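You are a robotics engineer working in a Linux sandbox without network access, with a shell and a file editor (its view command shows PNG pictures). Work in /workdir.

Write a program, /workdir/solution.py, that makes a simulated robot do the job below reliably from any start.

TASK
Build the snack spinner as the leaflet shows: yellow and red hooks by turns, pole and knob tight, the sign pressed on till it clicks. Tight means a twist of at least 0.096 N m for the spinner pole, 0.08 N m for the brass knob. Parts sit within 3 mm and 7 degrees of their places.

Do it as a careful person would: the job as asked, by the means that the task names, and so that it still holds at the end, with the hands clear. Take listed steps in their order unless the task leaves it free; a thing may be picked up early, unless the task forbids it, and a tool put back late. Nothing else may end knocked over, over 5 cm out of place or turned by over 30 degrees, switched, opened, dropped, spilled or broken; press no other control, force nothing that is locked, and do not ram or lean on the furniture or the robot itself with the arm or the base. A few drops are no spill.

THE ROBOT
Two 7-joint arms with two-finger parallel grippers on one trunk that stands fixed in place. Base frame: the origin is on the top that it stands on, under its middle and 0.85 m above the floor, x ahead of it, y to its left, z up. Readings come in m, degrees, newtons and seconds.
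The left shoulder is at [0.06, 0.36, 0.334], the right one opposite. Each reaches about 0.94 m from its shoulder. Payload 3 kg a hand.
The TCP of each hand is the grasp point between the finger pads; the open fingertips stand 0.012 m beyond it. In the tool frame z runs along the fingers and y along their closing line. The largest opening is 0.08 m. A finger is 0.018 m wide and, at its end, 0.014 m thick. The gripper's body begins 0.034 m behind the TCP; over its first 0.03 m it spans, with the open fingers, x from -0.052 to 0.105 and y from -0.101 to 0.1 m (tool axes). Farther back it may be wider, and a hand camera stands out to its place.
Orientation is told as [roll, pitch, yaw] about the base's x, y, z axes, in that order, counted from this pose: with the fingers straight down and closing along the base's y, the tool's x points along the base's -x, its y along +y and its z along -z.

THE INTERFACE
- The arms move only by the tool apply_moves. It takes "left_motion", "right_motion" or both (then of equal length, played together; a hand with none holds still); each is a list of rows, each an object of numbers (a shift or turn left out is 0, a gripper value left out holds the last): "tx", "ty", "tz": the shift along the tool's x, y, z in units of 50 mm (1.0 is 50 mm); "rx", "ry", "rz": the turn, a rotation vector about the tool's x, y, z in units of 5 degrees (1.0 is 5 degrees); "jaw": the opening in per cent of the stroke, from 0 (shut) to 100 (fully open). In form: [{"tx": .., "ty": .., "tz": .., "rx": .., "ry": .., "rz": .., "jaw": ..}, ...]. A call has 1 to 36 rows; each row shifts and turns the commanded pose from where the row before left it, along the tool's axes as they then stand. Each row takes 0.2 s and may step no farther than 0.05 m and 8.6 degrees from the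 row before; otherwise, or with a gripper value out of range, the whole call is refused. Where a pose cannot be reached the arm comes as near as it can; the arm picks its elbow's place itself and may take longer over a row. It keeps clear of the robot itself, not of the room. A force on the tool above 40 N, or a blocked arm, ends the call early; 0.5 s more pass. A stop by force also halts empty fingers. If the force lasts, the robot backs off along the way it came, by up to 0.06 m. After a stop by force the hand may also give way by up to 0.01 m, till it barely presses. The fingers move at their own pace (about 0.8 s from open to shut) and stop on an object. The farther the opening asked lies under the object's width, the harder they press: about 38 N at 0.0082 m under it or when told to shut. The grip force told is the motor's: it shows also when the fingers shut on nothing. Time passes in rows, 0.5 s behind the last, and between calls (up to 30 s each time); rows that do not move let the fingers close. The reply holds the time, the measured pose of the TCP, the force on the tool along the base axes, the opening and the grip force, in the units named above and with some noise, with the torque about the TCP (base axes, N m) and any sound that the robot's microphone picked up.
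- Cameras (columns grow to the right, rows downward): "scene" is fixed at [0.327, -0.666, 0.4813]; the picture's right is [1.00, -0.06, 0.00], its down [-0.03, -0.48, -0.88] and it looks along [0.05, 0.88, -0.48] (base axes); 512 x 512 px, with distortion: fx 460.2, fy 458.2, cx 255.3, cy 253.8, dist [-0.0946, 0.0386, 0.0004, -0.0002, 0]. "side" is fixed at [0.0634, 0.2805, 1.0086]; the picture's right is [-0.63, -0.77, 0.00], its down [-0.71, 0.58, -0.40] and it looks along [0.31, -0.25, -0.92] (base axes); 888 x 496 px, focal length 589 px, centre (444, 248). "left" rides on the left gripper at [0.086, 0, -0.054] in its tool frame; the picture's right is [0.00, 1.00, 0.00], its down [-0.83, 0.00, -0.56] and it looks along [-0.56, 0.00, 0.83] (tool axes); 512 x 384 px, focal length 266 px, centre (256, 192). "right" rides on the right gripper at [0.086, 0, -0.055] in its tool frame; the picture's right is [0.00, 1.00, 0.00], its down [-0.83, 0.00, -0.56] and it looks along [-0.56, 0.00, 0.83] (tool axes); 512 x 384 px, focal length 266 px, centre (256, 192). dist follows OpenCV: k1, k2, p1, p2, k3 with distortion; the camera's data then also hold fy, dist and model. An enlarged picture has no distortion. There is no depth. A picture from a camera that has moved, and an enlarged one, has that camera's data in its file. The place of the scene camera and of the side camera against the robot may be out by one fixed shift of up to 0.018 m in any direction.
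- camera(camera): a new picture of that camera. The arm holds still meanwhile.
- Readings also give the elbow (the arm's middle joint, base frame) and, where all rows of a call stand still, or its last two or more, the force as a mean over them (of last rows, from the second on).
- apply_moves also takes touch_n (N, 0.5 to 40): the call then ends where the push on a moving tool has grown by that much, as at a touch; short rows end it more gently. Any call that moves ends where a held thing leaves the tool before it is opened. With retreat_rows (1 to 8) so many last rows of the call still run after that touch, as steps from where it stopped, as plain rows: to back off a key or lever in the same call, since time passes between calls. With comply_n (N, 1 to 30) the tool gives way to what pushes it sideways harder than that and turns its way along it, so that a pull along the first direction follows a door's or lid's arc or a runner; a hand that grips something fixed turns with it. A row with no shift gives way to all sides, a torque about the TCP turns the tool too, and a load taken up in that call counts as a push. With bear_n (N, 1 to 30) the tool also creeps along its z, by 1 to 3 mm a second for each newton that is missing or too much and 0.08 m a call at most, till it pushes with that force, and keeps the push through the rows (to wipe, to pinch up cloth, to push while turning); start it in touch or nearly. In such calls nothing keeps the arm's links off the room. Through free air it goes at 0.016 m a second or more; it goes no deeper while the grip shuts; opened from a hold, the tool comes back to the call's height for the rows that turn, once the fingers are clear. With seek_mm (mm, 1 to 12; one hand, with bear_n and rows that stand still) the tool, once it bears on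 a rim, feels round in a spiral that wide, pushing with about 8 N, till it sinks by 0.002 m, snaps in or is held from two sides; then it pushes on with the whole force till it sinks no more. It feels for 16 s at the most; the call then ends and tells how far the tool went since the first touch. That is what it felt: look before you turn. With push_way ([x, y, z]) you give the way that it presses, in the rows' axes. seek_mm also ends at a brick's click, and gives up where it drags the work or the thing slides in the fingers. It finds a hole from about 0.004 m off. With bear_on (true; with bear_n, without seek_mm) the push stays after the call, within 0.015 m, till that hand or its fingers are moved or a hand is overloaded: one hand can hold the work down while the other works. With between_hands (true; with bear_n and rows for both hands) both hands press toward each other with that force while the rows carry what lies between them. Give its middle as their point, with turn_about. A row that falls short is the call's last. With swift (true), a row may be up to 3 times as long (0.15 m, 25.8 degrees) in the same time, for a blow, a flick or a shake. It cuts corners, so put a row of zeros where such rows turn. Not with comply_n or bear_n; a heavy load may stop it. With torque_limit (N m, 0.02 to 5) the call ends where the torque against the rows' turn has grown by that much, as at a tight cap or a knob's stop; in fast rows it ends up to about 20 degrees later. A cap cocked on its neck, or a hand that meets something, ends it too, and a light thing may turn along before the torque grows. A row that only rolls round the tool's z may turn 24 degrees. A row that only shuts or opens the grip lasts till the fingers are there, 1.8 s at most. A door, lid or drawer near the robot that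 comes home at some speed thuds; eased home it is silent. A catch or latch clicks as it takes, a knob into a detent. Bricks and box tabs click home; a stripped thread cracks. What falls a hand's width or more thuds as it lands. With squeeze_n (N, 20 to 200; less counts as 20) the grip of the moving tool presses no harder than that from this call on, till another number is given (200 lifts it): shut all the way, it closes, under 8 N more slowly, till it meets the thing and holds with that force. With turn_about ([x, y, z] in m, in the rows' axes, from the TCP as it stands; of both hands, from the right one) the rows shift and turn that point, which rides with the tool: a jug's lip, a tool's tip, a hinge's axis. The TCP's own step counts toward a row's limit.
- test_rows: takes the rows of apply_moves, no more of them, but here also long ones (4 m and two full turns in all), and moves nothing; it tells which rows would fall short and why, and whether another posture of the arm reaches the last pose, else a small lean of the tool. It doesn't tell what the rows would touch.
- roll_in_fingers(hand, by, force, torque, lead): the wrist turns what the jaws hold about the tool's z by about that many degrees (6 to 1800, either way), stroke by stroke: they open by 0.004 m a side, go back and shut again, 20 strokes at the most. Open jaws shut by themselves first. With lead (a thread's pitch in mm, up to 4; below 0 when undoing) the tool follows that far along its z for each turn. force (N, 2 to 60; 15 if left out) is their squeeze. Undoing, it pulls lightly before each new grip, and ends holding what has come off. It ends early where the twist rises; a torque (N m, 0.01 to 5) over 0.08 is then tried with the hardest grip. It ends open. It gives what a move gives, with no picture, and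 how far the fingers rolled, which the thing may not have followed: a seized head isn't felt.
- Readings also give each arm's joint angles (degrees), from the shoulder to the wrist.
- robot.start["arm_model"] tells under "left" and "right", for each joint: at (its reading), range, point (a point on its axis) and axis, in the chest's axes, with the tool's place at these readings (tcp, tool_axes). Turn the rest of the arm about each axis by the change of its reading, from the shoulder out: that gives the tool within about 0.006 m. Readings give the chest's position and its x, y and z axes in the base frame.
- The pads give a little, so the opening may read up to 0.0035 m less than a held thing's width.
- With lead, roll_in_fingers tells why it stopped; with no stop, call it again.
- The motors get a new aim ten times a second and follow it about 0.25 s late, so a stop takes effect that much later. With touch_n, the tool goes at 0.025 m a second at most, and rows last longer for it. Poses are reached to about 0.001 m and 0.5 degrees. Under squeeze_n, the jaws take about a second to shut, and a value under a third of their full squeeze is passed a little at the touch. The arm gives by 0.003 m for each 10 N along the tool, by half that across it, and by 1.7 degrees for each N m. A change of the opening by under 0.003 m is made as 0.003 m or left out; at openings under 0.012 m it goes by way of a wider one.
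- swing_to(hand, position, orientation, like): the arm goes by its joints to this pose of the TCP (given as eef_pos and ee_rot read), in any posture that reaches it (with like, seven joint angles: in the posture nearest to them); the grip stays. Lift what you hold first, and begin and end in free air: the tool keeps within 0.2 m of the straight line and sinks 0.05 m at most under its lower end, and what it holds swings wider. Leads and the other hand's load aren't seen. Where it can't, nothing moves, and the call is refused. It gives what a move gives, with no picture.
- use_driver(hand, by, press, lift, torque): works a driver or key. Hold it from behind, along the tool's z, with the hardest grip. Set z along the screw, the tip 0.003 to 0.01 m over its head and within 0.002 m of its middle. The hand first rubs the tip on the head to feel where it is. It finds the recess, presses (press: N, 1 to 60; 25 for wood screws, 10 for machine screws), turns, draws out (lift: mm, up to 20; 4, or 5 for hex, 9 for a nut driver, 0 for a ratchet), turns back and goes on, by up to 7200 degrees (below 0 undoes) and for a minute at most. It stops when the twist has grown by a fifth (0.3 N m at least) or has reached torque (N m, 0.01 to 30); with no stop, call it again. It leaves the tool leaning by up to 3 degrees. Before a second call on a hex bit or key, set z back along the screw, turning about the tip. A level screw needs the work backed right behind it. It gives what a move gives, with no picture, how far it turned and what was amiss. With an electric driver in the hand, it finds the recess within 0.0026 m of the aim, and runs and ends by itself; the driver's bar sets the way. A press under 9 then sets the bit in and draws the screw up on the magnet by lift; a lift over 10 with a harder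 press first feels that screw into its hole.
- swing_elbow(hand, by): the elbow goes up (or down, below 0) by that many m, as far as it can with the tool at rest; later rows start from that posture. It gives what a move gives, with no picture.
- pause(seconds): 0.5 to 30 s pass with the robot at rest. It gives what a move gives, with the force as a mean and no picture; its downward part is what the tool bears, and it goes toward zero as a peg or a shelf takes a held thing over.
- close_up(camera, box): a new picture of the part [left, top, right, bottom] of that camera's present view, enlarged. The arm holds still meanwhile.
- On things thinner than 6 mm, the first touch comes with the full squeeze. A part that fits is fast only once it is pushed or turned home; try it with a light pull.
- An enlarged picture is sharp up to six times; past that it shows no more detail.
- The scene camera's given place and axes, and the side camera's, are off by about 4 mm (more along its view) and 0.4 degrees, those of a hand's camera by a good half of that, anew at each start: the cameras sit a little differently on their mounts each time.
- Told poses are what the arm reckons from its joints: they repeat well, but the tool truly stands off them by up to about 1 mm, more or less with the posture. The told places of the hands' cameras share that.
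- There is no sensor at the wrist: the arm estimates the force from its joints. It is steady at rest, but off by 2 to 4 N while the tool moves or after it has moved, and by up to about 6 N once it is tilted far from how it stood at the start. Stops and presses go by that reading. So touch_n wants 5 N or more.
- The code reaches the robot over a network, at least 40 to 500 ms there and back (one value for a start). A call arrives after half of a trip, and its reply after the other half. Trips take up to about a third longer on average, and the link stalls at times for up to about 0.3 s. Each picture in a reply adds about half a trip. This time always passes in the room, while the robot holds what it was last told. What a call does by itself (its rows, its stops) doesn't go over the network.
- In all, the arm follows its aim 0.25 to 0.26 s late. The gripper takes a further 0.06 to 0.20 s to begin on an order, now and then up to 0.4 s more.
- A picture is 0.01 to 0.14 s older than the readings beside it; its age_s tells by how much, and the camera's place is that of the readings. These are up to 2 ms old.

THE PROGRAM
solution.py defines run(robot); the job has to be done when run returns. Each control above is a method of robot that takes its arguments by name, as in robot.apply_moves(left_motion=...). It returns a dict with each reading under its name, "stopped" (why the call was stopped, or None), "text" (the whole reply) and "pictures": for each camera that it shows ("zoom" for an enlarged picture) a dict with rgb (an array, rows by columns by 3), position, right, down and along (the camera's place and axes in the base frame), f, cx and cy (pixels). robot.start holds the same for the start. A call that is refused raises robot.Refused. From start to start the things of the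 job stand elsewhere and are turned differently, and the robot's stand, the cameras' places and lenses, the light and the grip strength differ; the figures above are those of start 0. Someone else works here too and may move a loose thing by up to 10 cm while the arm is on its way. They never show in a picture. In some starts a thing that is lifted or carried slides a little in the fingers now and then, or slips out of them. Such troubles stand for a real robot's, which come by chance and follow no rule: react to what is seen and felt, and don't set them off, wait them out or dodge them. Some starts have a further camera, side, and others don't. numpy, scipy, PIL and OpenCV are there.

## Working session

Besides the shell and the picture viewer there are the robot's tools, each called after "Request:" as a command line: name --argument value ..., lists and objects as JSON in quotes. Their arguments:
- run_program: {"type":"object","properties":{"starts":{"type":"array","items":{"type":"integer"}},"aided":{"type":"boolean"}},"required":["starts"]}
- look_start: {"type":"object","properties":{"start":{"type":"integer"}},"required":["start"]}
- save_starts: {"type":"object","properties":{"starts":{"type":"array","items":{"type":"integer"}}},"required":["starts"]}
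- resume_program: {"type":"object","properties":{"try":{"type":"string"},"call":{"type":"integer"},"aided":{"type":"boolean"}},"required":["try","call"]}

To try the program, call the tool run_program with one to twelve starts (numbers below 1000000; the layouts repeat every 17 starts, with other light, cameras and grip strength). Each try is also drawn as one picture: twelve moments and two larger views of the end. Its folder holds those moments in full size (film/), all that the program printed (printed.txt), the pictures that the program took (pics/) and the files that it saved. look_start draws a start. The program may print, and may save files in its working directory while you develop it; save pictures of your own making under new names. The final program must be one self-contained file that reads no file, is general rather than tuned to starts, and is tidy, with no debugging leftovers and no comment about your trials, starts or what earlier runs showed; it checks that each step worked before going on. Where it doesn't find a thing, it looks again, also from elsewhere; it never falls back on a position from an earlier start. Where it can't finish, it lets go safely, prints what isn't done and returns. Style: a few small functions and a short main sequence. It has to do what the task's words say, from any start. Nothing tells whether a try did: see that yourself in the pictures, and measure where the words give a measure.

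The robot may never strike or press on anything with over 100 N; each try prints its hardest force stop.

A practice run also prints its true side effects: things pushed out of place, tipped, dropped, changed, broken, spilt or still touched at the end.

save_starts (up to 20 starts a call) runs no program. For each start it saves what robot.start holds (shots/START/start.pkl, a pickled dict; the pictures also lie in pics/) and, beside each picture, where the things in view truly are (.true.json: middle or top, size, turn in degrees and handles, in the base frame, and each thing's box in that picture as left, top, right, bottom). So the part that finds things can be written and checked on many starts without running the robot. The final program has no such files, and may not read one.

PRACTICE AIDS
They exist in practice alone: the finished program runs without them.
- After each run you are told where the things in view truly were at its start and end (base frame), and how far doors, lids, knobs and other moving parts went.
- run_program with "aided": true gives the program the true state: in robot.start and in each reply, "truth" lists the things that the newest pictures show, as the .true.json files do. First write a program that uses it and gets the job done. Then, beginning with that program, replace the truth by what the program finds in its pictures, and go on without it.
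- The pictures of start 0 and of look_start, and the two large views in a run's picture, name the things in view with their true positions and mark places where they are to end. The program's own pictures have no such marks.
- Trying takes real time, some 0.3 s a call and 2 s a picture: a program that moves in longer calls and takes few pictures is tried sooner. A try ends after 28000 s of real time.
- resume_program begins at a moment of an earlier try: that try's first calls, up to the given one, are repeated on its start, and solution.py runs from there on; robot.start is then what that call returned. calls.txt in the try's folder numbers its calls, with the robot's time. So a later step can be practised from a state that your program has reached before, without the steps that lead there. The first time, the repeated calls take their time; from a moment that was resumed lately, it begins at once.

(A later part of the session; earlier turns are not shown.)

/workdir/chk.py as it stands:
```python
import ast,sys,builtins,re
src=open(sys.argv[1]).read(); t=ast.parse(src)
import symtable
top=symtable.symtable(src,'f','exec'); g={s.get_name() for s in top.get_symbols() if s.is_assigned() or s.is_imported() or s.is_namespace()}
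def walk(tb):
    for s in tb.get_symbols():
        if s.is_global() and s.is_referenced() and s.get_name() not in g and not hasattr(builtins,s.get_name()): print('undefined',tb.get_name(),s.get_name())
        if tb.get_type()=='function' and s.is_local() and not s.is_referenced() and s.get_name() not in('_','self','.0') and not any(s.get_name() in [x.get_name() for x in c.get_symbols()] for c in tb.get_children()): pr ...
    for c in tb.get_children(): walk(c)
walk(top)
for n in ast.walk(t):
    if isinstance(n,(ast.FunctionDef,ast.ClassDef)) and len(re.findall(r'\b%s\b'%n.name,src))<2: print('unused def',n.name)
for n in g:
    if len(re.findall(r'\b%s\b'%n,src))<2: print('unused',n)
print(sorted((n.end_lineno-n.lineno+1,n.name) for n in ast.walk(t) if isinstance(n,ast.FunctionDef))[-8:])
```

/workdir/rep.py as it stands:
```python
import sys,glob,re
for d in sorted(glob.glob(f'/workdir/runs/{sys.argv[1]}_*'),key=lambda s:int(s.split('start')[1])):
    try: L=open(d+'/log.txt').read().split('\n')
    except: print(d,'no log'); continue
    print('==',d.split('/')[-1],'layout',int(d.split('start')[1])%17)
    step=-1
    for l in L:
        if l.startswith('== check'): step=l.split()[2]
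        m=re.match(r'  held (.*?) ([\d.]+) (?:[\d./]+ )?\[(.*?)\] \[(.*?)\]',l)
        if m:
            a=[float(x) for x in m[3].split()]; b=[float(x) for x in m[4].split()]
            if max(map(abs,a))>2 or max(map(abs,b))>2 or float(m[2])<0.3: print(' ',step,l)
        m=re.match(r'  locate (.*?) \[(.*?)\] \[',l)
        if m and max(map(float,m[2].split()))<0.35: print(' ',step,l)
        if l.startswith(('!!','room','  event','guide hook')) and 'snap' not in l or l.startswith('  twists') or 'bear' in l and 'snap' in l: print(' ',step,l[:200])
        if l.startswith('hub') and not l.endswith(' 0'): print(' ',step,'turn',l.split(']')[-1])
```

Request:
run_program --starts '[113,114,115,116,117,118,119,120,132,137]'

```text
start 113: the program ran to its end; ended at 2087 s after 1348 calls; force stops 0; side effects: none; picture: runs/071_start113/film.png
truly, at the start (base frame, m): spinner foot middle [0.282, 0.115, 0.018], turned -160.0 degrees; bearing ring middle [0.293, -0.111, 0.014], turned -5.0 degrees; spinner hub middle [0.351, -0.097, 0.021], turned -95.0 degrees; yellow hook middle [0.254, 0.357, 0.023], turned -94.0 degrees; yellow hook middle [0.294, 0.354, 0.023], turned -94.0 degrees; red hook middle [0.334, 0.352, 0.023], turned -94.0 degrees; red hook middle [0.374, 0.349, 0.023], turned -94.0 degrees; yellow hook middle [0.414, 0.346, 0.023], turned -94.0 degrees; red hook middle [0.454, 0.343, 0.023], turned -94.0 degrees; spinner pole middle [0.375, -0.169, 0.106], turned -95.0 degrees; brass knob middle [0.281, -0.056, 0.023], turned -76.0 degrees; snack sign middle [0.439, -0.13, 0.042], turned -95.0 degrees; spinner leaflet middle [0.607, 0.059, 0.133], turned -89.0 degrees; hook board middle [0.354, 0.346, 0.011], turned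 -94.0 degrees; right curtain middle [0.176, 0.723, 0.359], slid to 0.6446 (shut 0.0, open 0.806); bean packet middle [0.18, 0.59, 0.06], turned -90.0 degrees
truly, at the end (base frame, m): spinner foot middle [0.282, 0.116, 0.018], turned -160.0 degrees; bearing ring middle [0.282, 0.117, 0.176], turned -158.0 degrees; spinner hub middle [0.283, 0.117, 0.191], turned 61.0 degrees; yellow hook middle [0.213, 0.115, 0.202], turned -179.0 degrees; yellow hook middle [0.316, 0.178, 0.202], turned 61.0 degrees; red hook middle [0.246, 0.176, 0.202], turned 121.0 degrees; red hook middle [0.353, 0.118, 0.202], turned 1.0 degrees; yellow hook middle [0.319, 0.056, 0.202], turned -59.0 degrees; red hook middle [0.249, 0.055, 0.202], turned -119.0 degrees; spinner pole middle [0.282, 0.116, 0.118], turned -3.0 degrees; brass knob middle [0.282, 0.116, 0.224], turned -36.0 degrees; snack sign middle [0.282, 0.116, 0.266], turned -118.0 degrees; crown cap middle [0.392, -0.351, 0.273], turned -76.0 degrees; crown cap middle [0.49, -0.343, 0.273], turned -52.0 degrees; crown cap middle [0.513, -0.463, 0.273], turned -112.0 degrees
truly, parts that move: right curtain slides from 0 (shut) to 806 (open) mm: 644.6 at the start, 644.6 to 644.6 on the way, 644.6 at the end; ring pull turns from 0 (shut) to 85 (open) degrees: -0 at the start, -0 to -0 on the way, -0 at the end; ring pull turns from 0 (shut) to 85 (open) degrees: -0 at the start, -0 to -0 on the way, -0 at the end; ring pull turns from 0 (shut) to 85 (open) degrees: -0 at the start, -0 to -0 on the way, -0 at the end
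Trouble at the red hook: the red hook does not go on to the spinner.
Trouble at the red hook: the red hook does not go on to the spinner.
The spinner is built.

start 114: the program ran to its end; ended at 1361 s after 948 calls; force stops 0; side effects: none; picture: runs/071_start114/film.png
truly, at the start (base frame, m): spinner foot middle [0.37, 0.095, 0.018], turned -23.0 degrees; bearing ring middle [0.248, -0.051, 0.004], turned 32.0 degrees; spinner hub middle [0.348, -0.109, 0.021], turned 22.0 degrees; yellow hook middle [0.265, 0.36, 0.023], turned -95.0 degrees; yellow hook middle [0.304, 0.357, 0.023], turned -95.0 degrees; red hook middle [0.344, 0.354, 0.023], turned -95.0 degrees; red hook middle [0.384, 0.351, 0.023], turned -95.0 degrees; yellow hook middle [0.424, 0.347, 0.023], turned -95.0 degrees; red hook middle [0.464, 0.344, 0.023], turned -95.0 degrees; spinner pole middle [0.366, -0.222, 0.106], turned -98.0 degrees; brass knob middle [0.289, -0.207, 0.023], turned 50.0 degrees; snack sign middle [0.431, -0.185, 0.042], turned -98.0 degrees; spinner leaflet middle [0.63, 0.059, 0.133], turned -88.0 degrees; hook board middle [0.364, 0.348, 0.011], turned -95.0 degrees; crown cap middle [0.49, -0.343, 0.273], turned -52.0 degrees; crown cap middle [0.596, -0.413, 0.273], turned -78.0 degrees
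truly, at the end (base frame, m): spinner foot middle [0.37, 0.095, 0.018], turned -23.0 degrees; bearing ring middle [0.369, 0.095, 0.176], turned -146.0 degrees; spinner hub middle [0.369, 0.095, 0.191], turned -164.0 degrees; yellow hook middle [0.319, 0.144, 0.202], turned 136.0 degrees; yellow hook middle [0.353, 0.027, 0.202], turned -104.0 degrees; red hook middle [0.387, 0.163, 0.202], turned 76.0 degrees; red hook middle [0.302, 0.076, 0.202], turned -164.0 degrees; yellow hook middle [0.437, 0.115, 0.202], turned 16.0 degrees; red hook middle [0.42, 0.047, 0.202], turned -44.0 degrees; spinner pole middle [0.37, 0.095, 0.118], turned -67.0 degrees; brass knob middle [0.37, 0.095, 0.224], turned -25.0 degrees; snack sign middle [0.37, 0.095, 0.266], turned -104.0 degrees; crown cap middle [0.392, -0.351, 0.273], turned -76.0 degrees; crown cap middle [0.421, -0.485, 0.273], turned -98.0 degrees; crown cap middle [0.49, -0.343, 0.273], turned -52.0 degrees; crown cap middle [0.513, -0.463, 0.273], turned -112.0 degrees
truly, parts that move: ring pull turns from 0 (shut) to 85 (open) degrees: -0 at the start, -0 to -0 on the way, -0 at the end; right curtain slides from 0 (shut) to 806 (open) mm: 644.6 at the start, 644.6 to 644.6 on the way, 644.6 at the end
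The spinner is built.

start 115: the program ran to its end; ended at 1624 s after 1059 calls; force stops 0; side effects: none; picture: runs/071_start115/film.png
truly, at the start (base frame, m): spinner foot middle [0.354, 0.152, 0.018], turned 176.0 degrees; bearing ring middle [0.484, -0.209, 0.004], turned 55.0 degrees; spinner hub middle [0.377, -0.067, 0.021], turned 171.0 degrees; yellow hook middle [0.245, 0.354, 0.023], turned -90.0 degrees; yellow hook middle [0.285, 0.354, 0.023], turned -90.0 degrees; red hook middle [0.325, 0.354, 0.023], turned -90.0 degrees; red hook middle [0.365, 0.354, 0.023], turned -90.0 degrees; yellow hook middle [0.405, 0.354, 0.023], turned -90.0 degrees; red hook middle [0.445, 0.354, 0.023], turned -90.0 degrees; spinner pole middle [0.375, -0.185, 0.106], turned -90.0 degrees; brass knob middle [0.155, -0.126, 0.013], turned -2.0 degrees; snack sign middle [0.435, -0.14, 0.042], turned -90.0 degrees; spinner leaflet middle [0.626, 0.029, 0.133], turned -91.0 degrees; hook board middle [0.345, 0.35, 0.011], turned -90.0 degrees; right curtain middle [0.176, 0.723, 0.359], slid to 0.6446 (shut 0.0, open 0.806); crown cap middle [0.49, -0.343, 0.273], turned -52.0 degrees
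truly, at the end (base frame, m): spinner foot middle [0.354, 0.152, 0.018], turned 176.0 degrees; spinner hub middle [0.354, 0.152, 0.191], turned -165.0 degrees; yellow hook middle [0.304, 0.202, 0.202], turned 135.0 degrees; yellow hook middle [0.335, 0.084, 0.202], turned -105.0 degrees; red hook middle [0.403, 0.102, 0.202], turned -45.0 degrees; red hook middle [0.372, 0.22, 0.202], turned 75.0 degrees; yellow hook middle [0.422, 0.169, 0.202], turned 15.0 degrees; red hook middle [0.286, 0.134, 0.202], turned -165.0 degrees; spinner pole middle [0.354, 0.152, 0.118], turned -91.0 degrees; brass knob middle [0.354, 0.152, 0.224], turned 105.0 degrees; snack sign middle [0.354, 0.152, 0.266], turned -46.0 degrees; crown cap middle [0.392, -0.351, 0.273], turned -76.0 degrees; crown cap middle [0.421, -0.485, 0.273], turned -98.0 degrees; crown cap middle [0.49, -0.343, 0.273], turned -52.0 degrees; crown cap middle [0.513, -0.463, 0.273], turned -112.0 degrees
truly, parts that move: right curtain slides from 0 (shut) to 806 (open) mm: 644.6 at the start, 644.6 to 644.6 on the way, 644.6 at the end; ring pull turns from 0 (shut) to 85 (open) degrees: -0 at the start, -0 to -0 on the way, -0 at the end
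The spinner is built.

start 116: the program ran to its end; ended at 1519 s after 959 calls; force stops 0; side effects: none; picture: runs/071_start116/film.png
truly, at the start (base frame, m): spinner foot middle [0.301, 0.099, 0.018], turned 58.0 degrees; bearing ring middle [0.217, -0.138, 0.014], turned -66.0 degrees; spinner hub middle [0.365, -0.168, 0.021], turned 15.0 degrees; yellow hook middle [0.245, 0.354, 0.023], turned -90.0 degrees; yellow hook middle [0.285, 0.354, 0.023], turned -90.0 degrees; red hook middle [0.325, 0.354, 0.023], turned -90.0 degrees; red hook middle [0.365, 0.354, 0.023], turned -90.0 degrees; yellow hook middle [0.405, 0.354, 0.023], turned -90.0 degrees; red hook middle [0.445, 0.354, 0.023], turned -90.0 degrees; spinner pole middle [0.365, -0.229, 0.106], turned -86.0 degrees; brass knob middle [0.213, -0.2, 0.023], turned -131.0 degrees; snack sign middle [0.422, -0.18, 0.042], turned -86.0 degrees; spinner leaflet middle [0.593, 0.127, 0.133], turned -92.0 degrees; hook board middle [0.345, 0.35, 0.011], turned -90.0 degrees; bean packet middle [0.18, 0.59, 0.06], turned -90.0 degrees; right curtain middle [0.176, 0.723, 0.359], slid to 0.6446 (shut 0.0, open 0.806)
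truly, at the end (base frame, m): spinner foot middle [0.301, 0.098, 0.018], turned 57.0 degrees; spinner hub middle [0.301, 0.098, 0.191], turned 175.0 degrees; yellow hook middle [0.261, 0.04, 0.202], turned -125.0 degrees; yellow hook middle [0.371, 0.092, 0.202], turned -5.0 degrees; red hook middle [0.331, 0.034, 0.202], turned -65.0 degrees; red hook middle [0.341, 0.155, 0.202], turned 55.0 degrees; yellow hook middle [0.271, 0.161, 0.202], turned 115.0 degrees; red hook middle [0.231, 0.103, 0.202], turned 175.0 degrees; spinner pole middle [0.301, 0.098, 0.118], turned 75.0 degrees; brass knob middle [0.301, 0.098, 0.224], turned -130.0 degrees; snack sign middle [0.301, 0.098, 0.266], turned -5.0 degrees; crown cap middle [0.392, -0.351, 0.273], turned -76.0 degrees; crown cap middle [0.421, -0.485, 0.273], turned -98.0 degrees; crown cap middle [0.49, -0.343, 0.273], turned -52.0 degrees; crown cap middle [0.513, -0.463, 0.273], turned -112.0 degrees
truly, parts that move: right curtain slides from 0 (shut) to 806 (open) mm: 644.6 at the start, 644.6 to 644.6 on the way, 644.6 at the end; ring pull turns from 0 (shut) to 85 (open) degrees: -0 at the start, -0 to -0 on the way, -0 at the end
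The spinner is built.

start 117: the program ran to its end; ended at 1667 s after 1060 calls; force stops 0; side effects: none; picture: runs/071_start117/film.png
truly, at the start (base frame, m): spinner foot middle [0.301, 0.13, 0.018], turned -178.0 degrees; bearing ring middle [0.464, -0.165, 0.01], turned -122.0 degrees; spinner hub middle [0.357, -0.055, 0.017], turned -41.0 degrees; yellow hook middle [0.258, 0.363, 0.023], turned -92.0 degrees; yellow hook middle [0.298, 0.361, 0.023], turned -92.0 degrees; red hook middle [0.338, 0.36, 0.023], turned -92.0 degrees; red hook middle [0.378, 0.359, 0.023], turned -92.0 degrees; yellow hook middle [0.418, 0.357, 0.023], turned -92.0 degrees; red hook middle [0.458, 0.356, 0.023], turned -92.0 degrees; spinner pole middle [0.361, -0.192, 0.106], turned -93.0 degrees; brass knob middle [0.163, -0.01, 0.013], turned -44.0 degrees; snack sign middle [0.424, -0.15, 0.042], turned -93.0 degrees; spinner leaflet middle [0.627, 0.13, 0.133], turned -86.0 degrees; bean packet middle [0.18, 0.59, 0.06], turned -90.0 degrees; hook board middle [0.358, 0.355, 0.011], turned -92.0 degrees; right curtain middle [0.176, 0.723, 0.359], slid to 0.6446 (shut 0.0, open 0.806)
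truly, at the end (base frame, m): spinner foot middle [0.301, 0.13, 0.018], turned -178.0 degrees; bearing ring middle [0.301, 0.13, 0.176], turned -73.0 degrees; spinner hub middle [0.302, 0.13, 0.191], turned -85.0 degrees; yellow hook middle [0.308, 0.06, 0.202], turned -85.0 degrees; yellow hook middle [0.238, 0.159, 0.202], turned 155.0 degrees; red hook middle [0.365, 0.1, 0.202], turned -25.0 degrees; red hook middle [0.244, 0.089, 0.202], turned -145.0 degrees; yellow hook middle [0.359, 0.17, 0.202], turned 35.0 degrees; red hook middle [0.296, 0.2, 0.202], turned 95.0 degrees; spinner pole middle [0.301, 0.13, 0.118], turned -76.0 degrees; brass knob middle [0.301, 0.13, 0.224], turned 43.0 degrees; snack sign middle [0.301, 0.13, 0.266], turned -85.0 degrees; crown cap middle [0.392, -0.351, 0.273], turned -76.0 degrees; crown cap middle [0.421, -0.485, 0.273], turned -98.0 degrees; crown cap middle [0.49, -0.343, 0.273], turned -52.0 degrees; crown cap middle [0.513, -0.463, 0.273], turned -112.0 degrees
truly, parts that move: right curtain slides from 0 (shut) to 806 (open) mm: 644.6 at the start, 644.6 to 644.6 on the way, 644.6 at the end; ring pull turns from 0 (shut) to 85 (open) degrees: -0 at the start, -0 to -0 on the way, -0 at the end
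The spinner is built.

start 118: the program ran to its end; ended at 1632 s after 1074 calls; force stops 1, the hardest at 40 N; side effects: none; picture: runs/071_start118/film.png
truly, at the start (base frame, m): spinner foot middle [0.254, 0.105, 0.018], turned 8.0 degrees; bearing ring middle [0.223, -0.149, 0.014], turned 147.0 degrees; spinner hub middle [0.307, -0.098, 0.021], turned 14.0 degrees; yellow hook middle [0.245, 0.356, 0.023], turned -93.0 degrees; yellow hook middle [0.285, 0.354, 0.023], turned -93.0 degrees; red hook middle [0.325, 0.351, 0.023], turned -93.0 degrees; red hook middle [0.365, 0.349, 0.023], turned -93.0 degrees; yellow hook middle [0.405, 0.346, 0.023], turned -93.0 degrees; red hook middle [0.445, 0.344, 0.023], turned -93.0 degrees; spinner pole middle [0.362, -0.205, 0.106], turned -89.0 degrees; brass knob middle [0.287, -0.203, 0.023], turned -110.0 degrees; snack sign middle [0.421, -0.16, 0.042], turned -89.0 degrees; spinner leaflet middle [0.613, 0.071, 0.133], turned -83.0 degrees; right curtain middle [0.176, 0.723, 0.359], slid to 0.6446 (shut 0.0, open 0.806); bean packet middle [0.18, 0.59, 0.06], turned -90.0 degrees; hook board middle [0.345, 0.346, 0.011], turned -93.0 degrees
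truly, at the end (base frame, m): spinner foot middle [0.254, 0.106, 0.018], turned 8.0 degrees; bearing ring middle [0.254, 0.105, 0.176], turned 102.0 degrees; spinner hub middle [0.253, 0.105, 0.191], turned -44.0 degrees; yellow hook middle [0.271, 0.173, 0.202], turned 76.0 degrees; yellow hook middle [0.186, 0.086, 0.202], turned -164.0 degrees; red hook middle [0.237, 0.037, 0.202], turned -104.0 degrees; red hook middle [0.203, 0.154, 0.202], turned 136.0 degrees; yellow hook middle [0.304, 0.057, 0.202], turned -44.0 degrees; red hook middle [0.321, 0.125, 0.202], turned 16.0 degrees; spinner pole middle [0.254, 0.106, 0.118], turned -60.0 degrees; brass knob middle [0.254, 0.106, 0.224], turned -14.0 degrees; snack sign middle [0.254, 0.106, 0.266], turned 77.0 degrees; crown cap middle [0.392, -0.351, 0.273], turned -76.0 degrees; crown cap middle [0.421, -0.485, 0.273], turned -98.0 degrees; crown cap middle [0.49, -0.343, 0.273], turned -52.0 degrees; crown cap middle [0.513, -0.463, 0.273], turned -112.0 degrees
truly, parts that move: right curtain slides from 0 (shut) to 806 (open) mm: 644.6 at the start, 644.6 to 644.6 on the way, 644.6 at the end; ring pull turns from 0 (shut) to 85 (open) degrees: -0 at the start, -0 to -0 on the way, -0 at the end
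Trouble at the sign: the sign slipped out of the fingers.
The spinner is built.

start 119: the program ran to its end; ended at 1702 s after 1045 calls; force stops 0; side effects: none; picture: runs/071_start119/film.png
truly, at the start (base frame, m): spinner foot middle [0.313, 0.119, 0.018], turned -63.0 degrees; bearing ring middle [0.206, -0.225, 0.004], turned 179.0 degrees; spinner hub middle [0.375, -0.047, 0.019], turned -83.0 degrees; yellow hook middle [0.245, 0.354, 0.023], turned -90.0 degrees; yellow hook middle [0.285, 0.354, 0.023], turned -90.0 degrees; red hook middle [0.325, 0.354, 0.023], turned -90.0 degrees; red hook middle [0.365, 0.354, 0.023], turned -90.0 degrees; yellow hook middle [0.405, 0.354, 0.023], turned -90.0 degrees; red hook middle [0.445, 0.354, 0.023], turned -90.0 degrees; spinner pole middle [0.392, -0.176, 0.106], turned -88.0 degrees; brass knob middle [0.23, 0.065, 0.013], turned 87.0 degrees; snack sign middle [0.45, -0.128, 0.042], turned -88.0 degrees; spinner leaflet middle [0.613, 0.038, 0.133], turned -94.0 degrees; crown cap middle [0.49, -0.343, 0.273], turned -52.0 degrees; right curtain middle [0.176, 0.723, 0.359], slid to 0.6446 (shut 0.0, open 0.806); pole board middle [0.36, -0.132, 0.011], turned -88.0 degrees
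truly, at the end (base frame, m): spinner foot middle [0.313, 0.119, 0.018], turned -63.0 degrees; spinner hub middle [0.313, 0.119, 0.191], turned 160.0 degrees; yellow hook middle [0.247, 0.144, 0.202], turned 160.0 degrees; yellow hook middle [0.367, 0.164, 0.202], turned 40.0 degrees; red hook middle [0.379, 0.095, 0.202], turned -20.0 degrees; red hook middle [0.301, 0.189, 0.202], turned 100.0 degrees; yellow hook middle [0.325, 0.05, 0.202], turned -80.0 degrees; red hook middle [0.259, 0.075, 0.202], turned -140.0 degrees; spinner pole middle [0.313, 0.119, 0.118], turned -12.0 degrees; brass knob middle [0.313, 0.119, 0.224], turned 160.0 degrees; snack sign middle [0.313, 0.119, 0.266], turned -80.0 degrees; crown cap middle [0.392, -0.351, 0.273], turned -76.0 degrees; crown cap middle [0.421, -0.485, 0.273], turned -98.0 degrees; crown cap middle [0.49, -0.343, 0.273], turned -52.0 degrees; crown cap middle [0.513, -0.463, 0.273], turned -112.0 degrees
truly, parts that move: right curtain slides from 0 (shut) to 806 (open) mm: 644.6 at the start, 644.6 to 644.6 on the way, 644.6 at the end; ring pull turns from 0 (shut) to 85 (open) degrees: -0 at the start, -0 to -0 on the way, -0 at the end
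Trouble at the bearing ring: the bearing ring is not where it was.
Trouble at the sign: the sign does not show between the fingers.
The spinner is built.

start 120: the program ran to its end; ended at 1578 s after 1070 calls; force stops 0; side effects: none; picture: runs/071_start120/film.png
truly, at the start (base frame, m): spinner foot middle [0.318, 0.19, 0.018], turned -133.0 degrees; bearing ring middle [0.436, -0.129, 0.004], turned 89.0 degrees; spinner hub middle [0.354, -0.007, 0.021], turned -93.0 degrees; yellow hook middle [0.242, 0.452, 0.023], turned -89.0 degrees; yellow hook middle [0.282, 0.452, 0.023], turned -89.0 degrees; red hook middle [0.322, 0.453, 0.023], turned -89.0 degrees; red hook middle [0.362, 0.453, 0.023], turned -89.0 degrees; yellow hook middle [0.402, 0.454, 0.023], turned -89.0 degrees; red hook middle [0.442, 0.454, 0.023], turned -89.0 degrees; spinner pole middle [0.381, -0.078, 0.106], turned -93.0 degrees; snack sign middle [0.443, -0.036, 0.042], turned -93.0 degrees; spinner leaflet middle [0.638, 0.128, 0.133], turned -90.0 degrees; crown cap middle [0.49, -0.243, 0.273], turned -52.0 degrees; hook board middle [0.342, 0.449, 0.011], turned -89.0 degrees; crown cap middle [0.392, -0.251, 0.273], turned -76.0 degrees; crown cap middle [0.596, -0.313, 0.273], turned -78.0 degrees
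truly, at the end (base frame, m): spinner foot middle [0.318, 0.19, 0.018], turned -133.0 degrees; bearing ring middle [0.317, 0.19, 0.176], turned -95.0 degrees; spinner hub middle [0.317, 0.19, 0.191], turned -138.0 degrees; yellow hook middle [0.265, 0.143, 0.202], turned -138.0 degrees; yellow hook middle [0.302, 0.258, 0.202], turned 102.0 degrees; red hook middle [0.332, 0.121, 0.202], turned -78.0 degrees; red hook middle [0.25, 0.211, 0.202], turned 162.0 degrees; yellow hook middle [0.384, 0.169, 0.202], turned -18.0 degrees; red hook middle [0.369, 0.237, 0.202], turned 42.0 degrees; spinner pole middle [0.318, 0.19, 0.118], turned -89.0 degrees; brass knob middle [0.318, 0.19, 0.224], turned 24.0 degrees; snack sign middle [0.318, 0.19, 0.266], turned -78.0 degrees; crown cap middle [0.421, -0.385, 0.273], turned -98.0 degrees; crown cap middle [0.392, -0.251, 0.273], turned -76.0 degrees; crown cap middle [0.513, -0.363, 0.273], turned -112.0 degrees; crown cap middle [0.49, -0.243, 0.273], turned -52.0 degrees
truly, parts that move: ring pull turns from 0 (shut) to 85 (open) degrees: -0 at the start, -0 to -0 on the way, -0 at the end
The spinner is built.

start 132: the program ran to its end; ended at 1609 s after 1016 calls; force stops 0; side effects: spinner hook2 is still touched; picture: runs/071_start132/film.png
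truly, at the start (base frame, m): spinner foot middle [0.354, 0.152, 0.018], turned 176.0 degrees; bearing ring middle [0.484, -0.209, 0.004], turned 55.0 degrees; spinner hub middle [0.377, -0.067, 0.021], turned 171.0 degrees; yellow hook middle [0.245, 0.354, 0.023], turned -90.0 degrees; yellow hook middle [0.285, 0.354, 0.023], turned -90.0 degrees; red hook middle [0.325, 0.354, 0.023], turned -90.0 degrees; red hook middle [0.365, 0.354, 0.023], turned -90.0 degrees; yellow hook middle [0.405, 0.354, 0.023], turned -90.0 degrees; red hook middle [0.445, 0.354, 0.023], turned -90.0 degrees; spinner pole middle [0.375, -0.185, 0.106], turned -90.0 degrees; brass knob middle [0.155, -0.126, 0.013], turned -2.0 degrees; snack sign middle [0.435, -0.14, 0.042], turned -90.0 degrees; spinner leaflet middle [0.626, 0.029, 0.133], turned -91.0 degrees; hook board middle [0.345, 0.35, 0.011], turned -90.0 degrees; right curtain middle [0.176, 0.723, 0.359], slid to 0.6446 (shut 0.0, open 0.806); crown cap middle [0.49, -0.343, 0.273], turned -52.0 degrees
truly, at the end (base frame, m): spinner foot middle [0.355, 0.152, 0.018], turned 177.0 degrees; spinner hub middle [0.355, 0.152, 0.191], turned -148.0 degrees; yellow hook middle [0.417, 0.119, 0.202], turned -28.0 degrees; yellow hook middle [0.296, 0.116, 0.356], turned -148.0 degrees; red hook middle [0.356, 0.363, 0.023], turned -94.0 degrees; red hook middle [0.395, 0.36, 0.023], turned -94.0 degrees; yellow hook middle [0.435, 0.358, 0.023], turned -94.0 degrees; red hook middle [0.482, 0.355, 0.023], turned -86.0 degrees; spinner pole middle [0.355, 0.152, 0.118], turned -89.0 degrees; brass knob middle [0.355, 0.152, 0.224], turned 46.0 degrees; snack sign middle [0.435, -0.14, 0.042], turned -90.0 degrees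; crown cap middle [0.392, -0.351, 0.273], turned -76.0 degrees; crown cap middle [0.49, -0.343, 0.273], turned -52.0 degrees; spinner leaflet middle [0.626, 0.029, 0.133], turned -91.0 degrees; hook board middle [0.375, 0.358, 0.011], turned -94.0 degrees; crown cap middle [0.513, -0.463, 0.273], turned -112.0 degrees
truly, parts that move: right curtain slides from 0 (shut) to 806 (open) mm: 644.6 at the start, 644.6 to 644.6 on the way, 644.6 at the end; ring pull turns from 0 (shut) to 85 (open) degrees: -0 at the start, -0 to -0 on the way, -0 at the end
Trouble at the yellow hook: the yellow hook does not go on to the spinner.
Trouble at the yellow hook: the left arm finds no way to where it is needed.
Trouble at the yellow hook: the left arm finds no way to where it is needed.
Trouble at the yellow hook: the left arm finds no way to where it is needed.
Trouble at the yellow hook: the left arm finds no way to where it is needed.
Stopped: the yellow hook could not be fitted. Not done: yellow hook, yellow hook, red hook, red hook, red hook, sign.
The hands are not clear: the left arm finds no way to where it is needed.

start 137: the program ran to its end; ended at 1668 s after 1069 calls; force stops 0; side effects: none; picture: runs/071_start137/film.png
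truly, at the start (base frame, m): spinner foot middle [0.318, 0.19, 0.018], turned -133.0 degrees; bearing ring middle [0.436, -0.129, 0.004], turned 89.0 degrees; spinner hub middle [0.354, -0.007, 0.021], turned -93.0 degrees; yellow hook middle [0.242, 0.452, 0.023], turned -89.0 degrees; yellow hook middle [0.282, 0.452, 0.023], turned -89.0 degrees; red hook middle [0.322, 0.453, 0.023], turned -89.0 degrees; red hook middle [0.362, 0.453, 0.023], turned -89.0 degrees; yellow hook middle [0.402, 0.454, 0.023], turned -89.0 degrees; red hook middle [0.442, 0.454, 0.023], turned -89.0 degrees; spinner pole middle [0.381, -0.078, 0.106], turned -93.0 degrees; brass knob middle [0.292, -0.096, 0.023], turned -43.0 degrees; snack sign middle [0.443, -0.036, 0.042], turned -93.0 degrees; spinner leaflet middle [0.638, 0.128, 0.133], turned -90.0 degrees; crown cap middle [0.49, -0.243, 0.273], turned -52.0 degrees; hook board middle [0.342, 0.449, 0.011], turned -89.0 degrees; crown cap middle [0.392, -0.251, 0.273], turned -76.0 degrees
truly, at the end (base frame, m): spinner foot middle [0.318, 0.19, 0.018], turned -133.0 degrees; bearing ring middle [0.318, 0.19, 0.176], turned -63.0 degrees; spinner hub middle [0.318, 0.19, 0.191], turned -113.0 degrees; yellow hook middle [0.346, 0.254, 0.202], turned 67.0 degrees; yellow hook middle [0.36, 0.134, 0.202], turned -53.0 degrees; red hook middle [0.276, 0.246, 0.202], turned 127.0 degrees; red hook middle [0.388, 0.198, 0.202], turned 7.0 degrees; yellow hook middle [0.248, 0.181, 0.202], turned -173.0 degrees; red hook middle [0.29, 0.125, 0.202], turned -113.0 degrees; spinner pole middle [0.318, 0.19, 0.118], turned -18.0 degrees; brass knob middle [0.318, 0.19, 0.224], turned -32.0 degrees; snack sign middle [0.318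, 0.19, 0.266], turned -53.0 degrees; crown cap middle [0.421, -0.385, 0.273], turned -98.0 degrees; crown cap middle [0.392, -0.251, 0.273], turned -76.0 degrees; crown cap middle [0.513, -0.363, 0.273], turned -112.0 degrees; crown cap middle [0.49, -0.243, 0.273], turned -52.0 degrees
truly, parts that move: ring pull turns from 0 (shut) to 85 (open) degrees: -0 at the start, -0 to -0 on the way, -0 at the end
Trouble at the sign: the sign slipped out of the fingers.
The spinner is built.
```

```bash
cd /workdir; python3 rep.py 071 | grep -v " held .* 0\.[4-9]\|room\|is built" | cut -c1-170 | head -80
```

```text
== 071_start113 layout 11
  0   twists [0.16 0.1  0.2  0.12 0.13 0.25]
  3   twists [0.19 0.11 0.15 0.15 0.24]
  4 guide hook board turn 0.0 x 38.0
  8 !! Trouble at the red hook: the red hook does not go on to the spinner.
  8   held red hook 0.27 [0.06 0.07 0.21] [-0.1 -0.1  0. ] k228
  8   held red hook 0.26 [0.05 0.01 0.15] [-0.  0. -0.] k230
  8 !! Trouble at the red hook: the red hook does not go on to the spinner.
== 071_start114 layout 12
  0   twists [0.21 0.19 0.2  0.18]
  3   twists [0.01 0.01 0.   0.05 0.2  0.12 0.12 0.18 0.19 0.21]
== 071_start115 layout 13
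  0   twists [0.28 0.22 0.22 0.12]
  3   twists [0.13 0.12 0.19 0.37]
  4 guide hook board turn 0.0 x 38.0
== 071_start116 layout 14
  0   twists [0.17 0.09 0.2  0.13 0.15 0.19 0.19]
  3   twists [0.51 0.16 0.24 0.48]
  4 guide hook board turn 0.0 x 38.0
== 071_start117 layout 15
  0   twists [0.13 0.17 0.15 0.16 0.15 0.15 0.1  0.1  0.16 0.17]
  3   twists [0.39 0.23 0.27 0.46]
  4 guide hook board turn 0.0 x 38.0
== 071_start118 layout 16
  0   twists [0.24 0.26 0.19 0.27]
  2   event apply_moves [] right t=365 [305.8 -96.1  28.3] F [-0.5 -0.2  0.1] w 57.0 g 35.8 | stopped in row 1 (right hand): the force on the tool passed its limit 
  3   twists [0.24 0.1  0.15 0.09 0.19 0.19]
  4 guide hook board turn 0.0 x 28.0
  10   event swing_to ['thud'] right t=1494 [424.1 -29.7 228.2] F [ 2.1 -1.9  0.3] w 0.0 g 28.1 | stopped (right hand): the held thing left the tool; the commanded pose
  10 !! Trouble at the sign: the sign slipped out of the fingers.
== 071_start119 layout 0
  0   twists [0.23 0.17 0.31 0.04]
  1   locate bearing ring [0.1  0.09] [ 208.1  -223.05    0.23] [0.95 0.14 0.23] [-1.2 -4.1  0. ] k30
  1 !! Trouble at the bearing ring: the bearing ring is not where it was.
  3   twists [ 0.11  0.03 -0.02 -0.01  0.22  0.03  0.12  0.06  0.22  0.12  0.21  0.35]
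  4 guide hook board turn 0.0 x 38.0
  10   held sign 0.14 [0. 0. 0.] [0. 0. 0.] k213
  10 !! Trouble at the sign: the sign does not show between the fingers.
== 071_start120 layout 1
  0   twists [-0.09 -0.04  0.18  0.05  0.12  0.16  0.15  0.16  0.1   0.05  0.07  0.04  0.27  0.04  0.22  0.2 ]
  3   twists [0.52 0.22 0.05 0.26]
== 071_start132 layout 13
  0   twists [ 0.2   0.14  0.11 -0.01  0.15  0.04  0.09  0.04  0.12  0.23  0.14  0.19  0.12  0.32]
  3   twists [0.31 0.38 0.5  0.24]
  4 guide hook board turn 0.0 x 38.0
  5 !! Trouble at the yellow hook: the yellow hook does not go on to the spinner.
  5 !! Trouble at the yellow hook: the left arm finds no way to where it is needed.
  5 !! Trouble at the yellow hook: the left arm finds no way to where it is needed.
  5 !! Trouble at the yellow hook: the left arm finds no way to where it is needed.
  5 !! Trouble at the yellow hook: the left arm finds no way to where it is needed.
  5 !! Stopped: the yellow hook could not be fitted. Not done: yellow hook, yellow hook, red hook, red hook, red hook, sign.
  5 !! The hands are not clear: the left arm finds no way to where it is needed.
== 071_start137 layout 1
  0   twists [0.23 0.24 0.28 0.3 ]
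  3   twists [0.08 0.11 0.14 0.18 0.19 0.08 0.17 0.13 0.11 0.14 0.18]
  10   event apply_moves [] right t=1544 [441.8 -35.3 114.2] F [-0.3 -0.9 -0.3] w 0.0 g 31.2 | stopped in row 3 (right hand): the held thing left the tool; the comma
  10 !! Trouble at the sign: the sign slipped out of the fingers.
```

```bash
cd /workdir && ls && ls runs | tail -15 && wc -l fin/*.py && cat mkf.sh && cat wrap.py
```

```text
b1.py
b2.py
b3.py
base.py
cal.py
cell0.py
chk.py
ck5.pkl
dims.py
e1.py
e10.py
e11.py
e12.py
e13.py
e14.py
e2.py
e3.py
e4.py
e5.py
e6a.py
e6b.py
e6c.py
e7.py
e8.py
e9.py
err.pkl
fin
final.py
fing.py
g.py
h.py
h1.py
h2.py
h3.py
heldset.py
hfit.py
kin.py
last.sh
log.txt
logs.py
main.py
mk.sh
mkf.sh
mont.py
off.py
old
pics
q1.py
q10.py
q2.py
q3.py
q4.py
q5.py
q6.py
q7.py
q8.py
q9.py
rep.py
res.py
runs
shots
solution.py
src
start0
sub.py
surveys
sv.py
sv2.py
t.py
t2.py
t3.py
t4.py
tools_sum.py
top.py
wrap.py
x1.py
x2.py
x3.py
x4.py
069_start111
069_start112
070_start103
070_start80
070_start81
071_start113
071_start114
071_start115
071_start116
071_start117
071_start118
071_start119
071_start120
071_start132
071_start137
  386 fin/1.py
  364 fin/2.py
  394 fin/3.py
  418 fin/4.py
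 1562 total
# usage: sh mkf.sh [extra files]   (no extras: the final file)
cd /workdir; cat fin/[1-4].py > final.py; cat final.py "$@" > solution.py
awk 'length>120{print FILENAME":"FNR": "length}' final.py; python3 chk.py final.py | grep -v "unused local"; python3 -c "import solution"


# ---- logging wrappers
import pickle
LOG = []
_print = print
def debug(*a):
    with open('log.txt', 'a') as f: _print(*[np.round(x, 2) if isinstance(x, (np.ndarray, float)) else x for x in a], file=f)
def print(*a, **k):
    _print(*a, **k); debug('!!', *a)
np.set_printoptions(suppress=True, linewidth=200)
def keep(tag, views, shape, T):
    for v in views:
        im = v.rgb[:, :, ::-1].copy()
        p = shape.outline(T, v)[:, :3]
        for u in v.project(carry(T, p)): cv2.circle(im, tuple(int(x * 16) for x in u), 12, (255, 0, 255), -1, cv2.LINE_AA, 4)
        cv2.putText(im, '%d %s' % (len(LOG), tag), (3, 14), 0, 0.5, (0, 255, 255), 1)
        cv2.imwrite('k%03d.jpg' % len(LOG), im); LOG.append(0)
def say(A, tag):
    r = A.cell.readings
    debug('  ' + tag, A.name, 't=%.0f' % r['time_s'], (A.tool[:3, 3] * 1000).round(1), 'F', A.read('ft_force').round(1), 'w', A.width * 1000, 'g', A.read('grip_force'), '|', str(r['stopped'])[:70])
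def wrap(f):
    name = f.__name__[1:]; old = globals()[name]
    globals()[name] = lambda *a, **k: f(old, *a, **k)
FITS = []
@wrap
def _best_fit(old, shape, guess, views, *a, **k):
    r = old(shape, guess, views, *a, **k); FITS.append((r, views, shape)); return r
@wrap
def _locate(old, part, views, *a, **k):
    P = part.pose; FITS.clear()
    try: old(part, views, *a, **k)
    finally:
        T = FITS[0][0][0] if part.pose is None else part.pose; D = inv(P) @ T; q = np.array([f[0][1] for f in FITS])
        debug("  locate", part.name, q, T[:3, 3] * 1000, D[:3, 3] * 1000, np.degrees(rotvec_of(D)).round(1), 'k%d' % len(LOG)); keep("%s %.2f" % (part.name, q.max()), views, part.shape, T)
@wrap
def _measure_grip(old, arm):
    g = arm.grip; FITS.clear()
    try: old(arm)
    finally:
        D = arm.grip @ inv(g); (T, q), views, shape = FITS[0]
        debug("  held", arm.held.name, float(q), D[:3, 3] * 1000, np.degrees(rotvec_of(D)).round(1), 'k%d' % len(LOG)); keep("held %.2f" % q, views, shape, arm.tool @ D)
@wrap
def _recognise(old, part, guess, view, screens):
    r = old(part, guess, view, screens)
    if r[0] > 0.3: debug('  seen', part.name, float(r[0]), (carry(r[1], [part.shape.middle])[0] * 1000).round(), 'k%d' % len(LOG)); keep("%s %.2f" % (part.name, r[0]), [view], part.shape, r[1])
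    return r
@wrap
def _hover(old, cell, part, *a):
    arm, hold = old(cell, part, *a); debug('grip', part.name, arm.name, arm.joints.round(), 't', cell.readings['time_s']); return arm, hold
@wrap
def _lower(old, arm, seat):
    h = old(arm, seat); say(arm, 'down %.1f' % (h * 1000)); return h
TW = []
@wrap
def _stroke(old, *a, **k):
    t = old(*a, **k)
    if k: TW.append(t)
    return t
@wrap
def _screw(old, *a, **k):
    TW.clear()
    try: old(*a, **k)
    finally: debug('  twists', np.array(TW))
@wrap
def _guide(old, cell, hooks, moves):
    debug('guide', hooks[0].base.name, 'turn', heading(moves[-1][:3, 0]), 'x', moves[-1][0, 3] * 1000); old(cell, hooks, moves)
@wrap
def _find_bottles(old, cell):
    r = old(cell); debug('room', [(at[1, 3] + h[1]) * 1000 for at, h, _ in r]); return r
STEP = []
@wrap
def _persist(old, cell, step, part, *d):
    debug('== checkpoint', len(STEP), part.name, 't', cell.readings['time_s']); STEP.append(0); old(cell, step, part, *d)
_call = Arm.call
def _c(s, control, **k):
    try: return _call(s, control, **k)
    finally:
        r = s.cell.readings
        if r['stopped'] and 'touch_n' not in k or 'heard' in r['text']: say(s, 'event %s %s' % (control, re.findall(r"heard: *(\w+)", r["text"])))
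Arm.call = _c
_weigh = Arm.weigh
def _w(s):
    w = _weigh(s); debug('  weigh', float(w)); return w
Arm.weigh = _w
```

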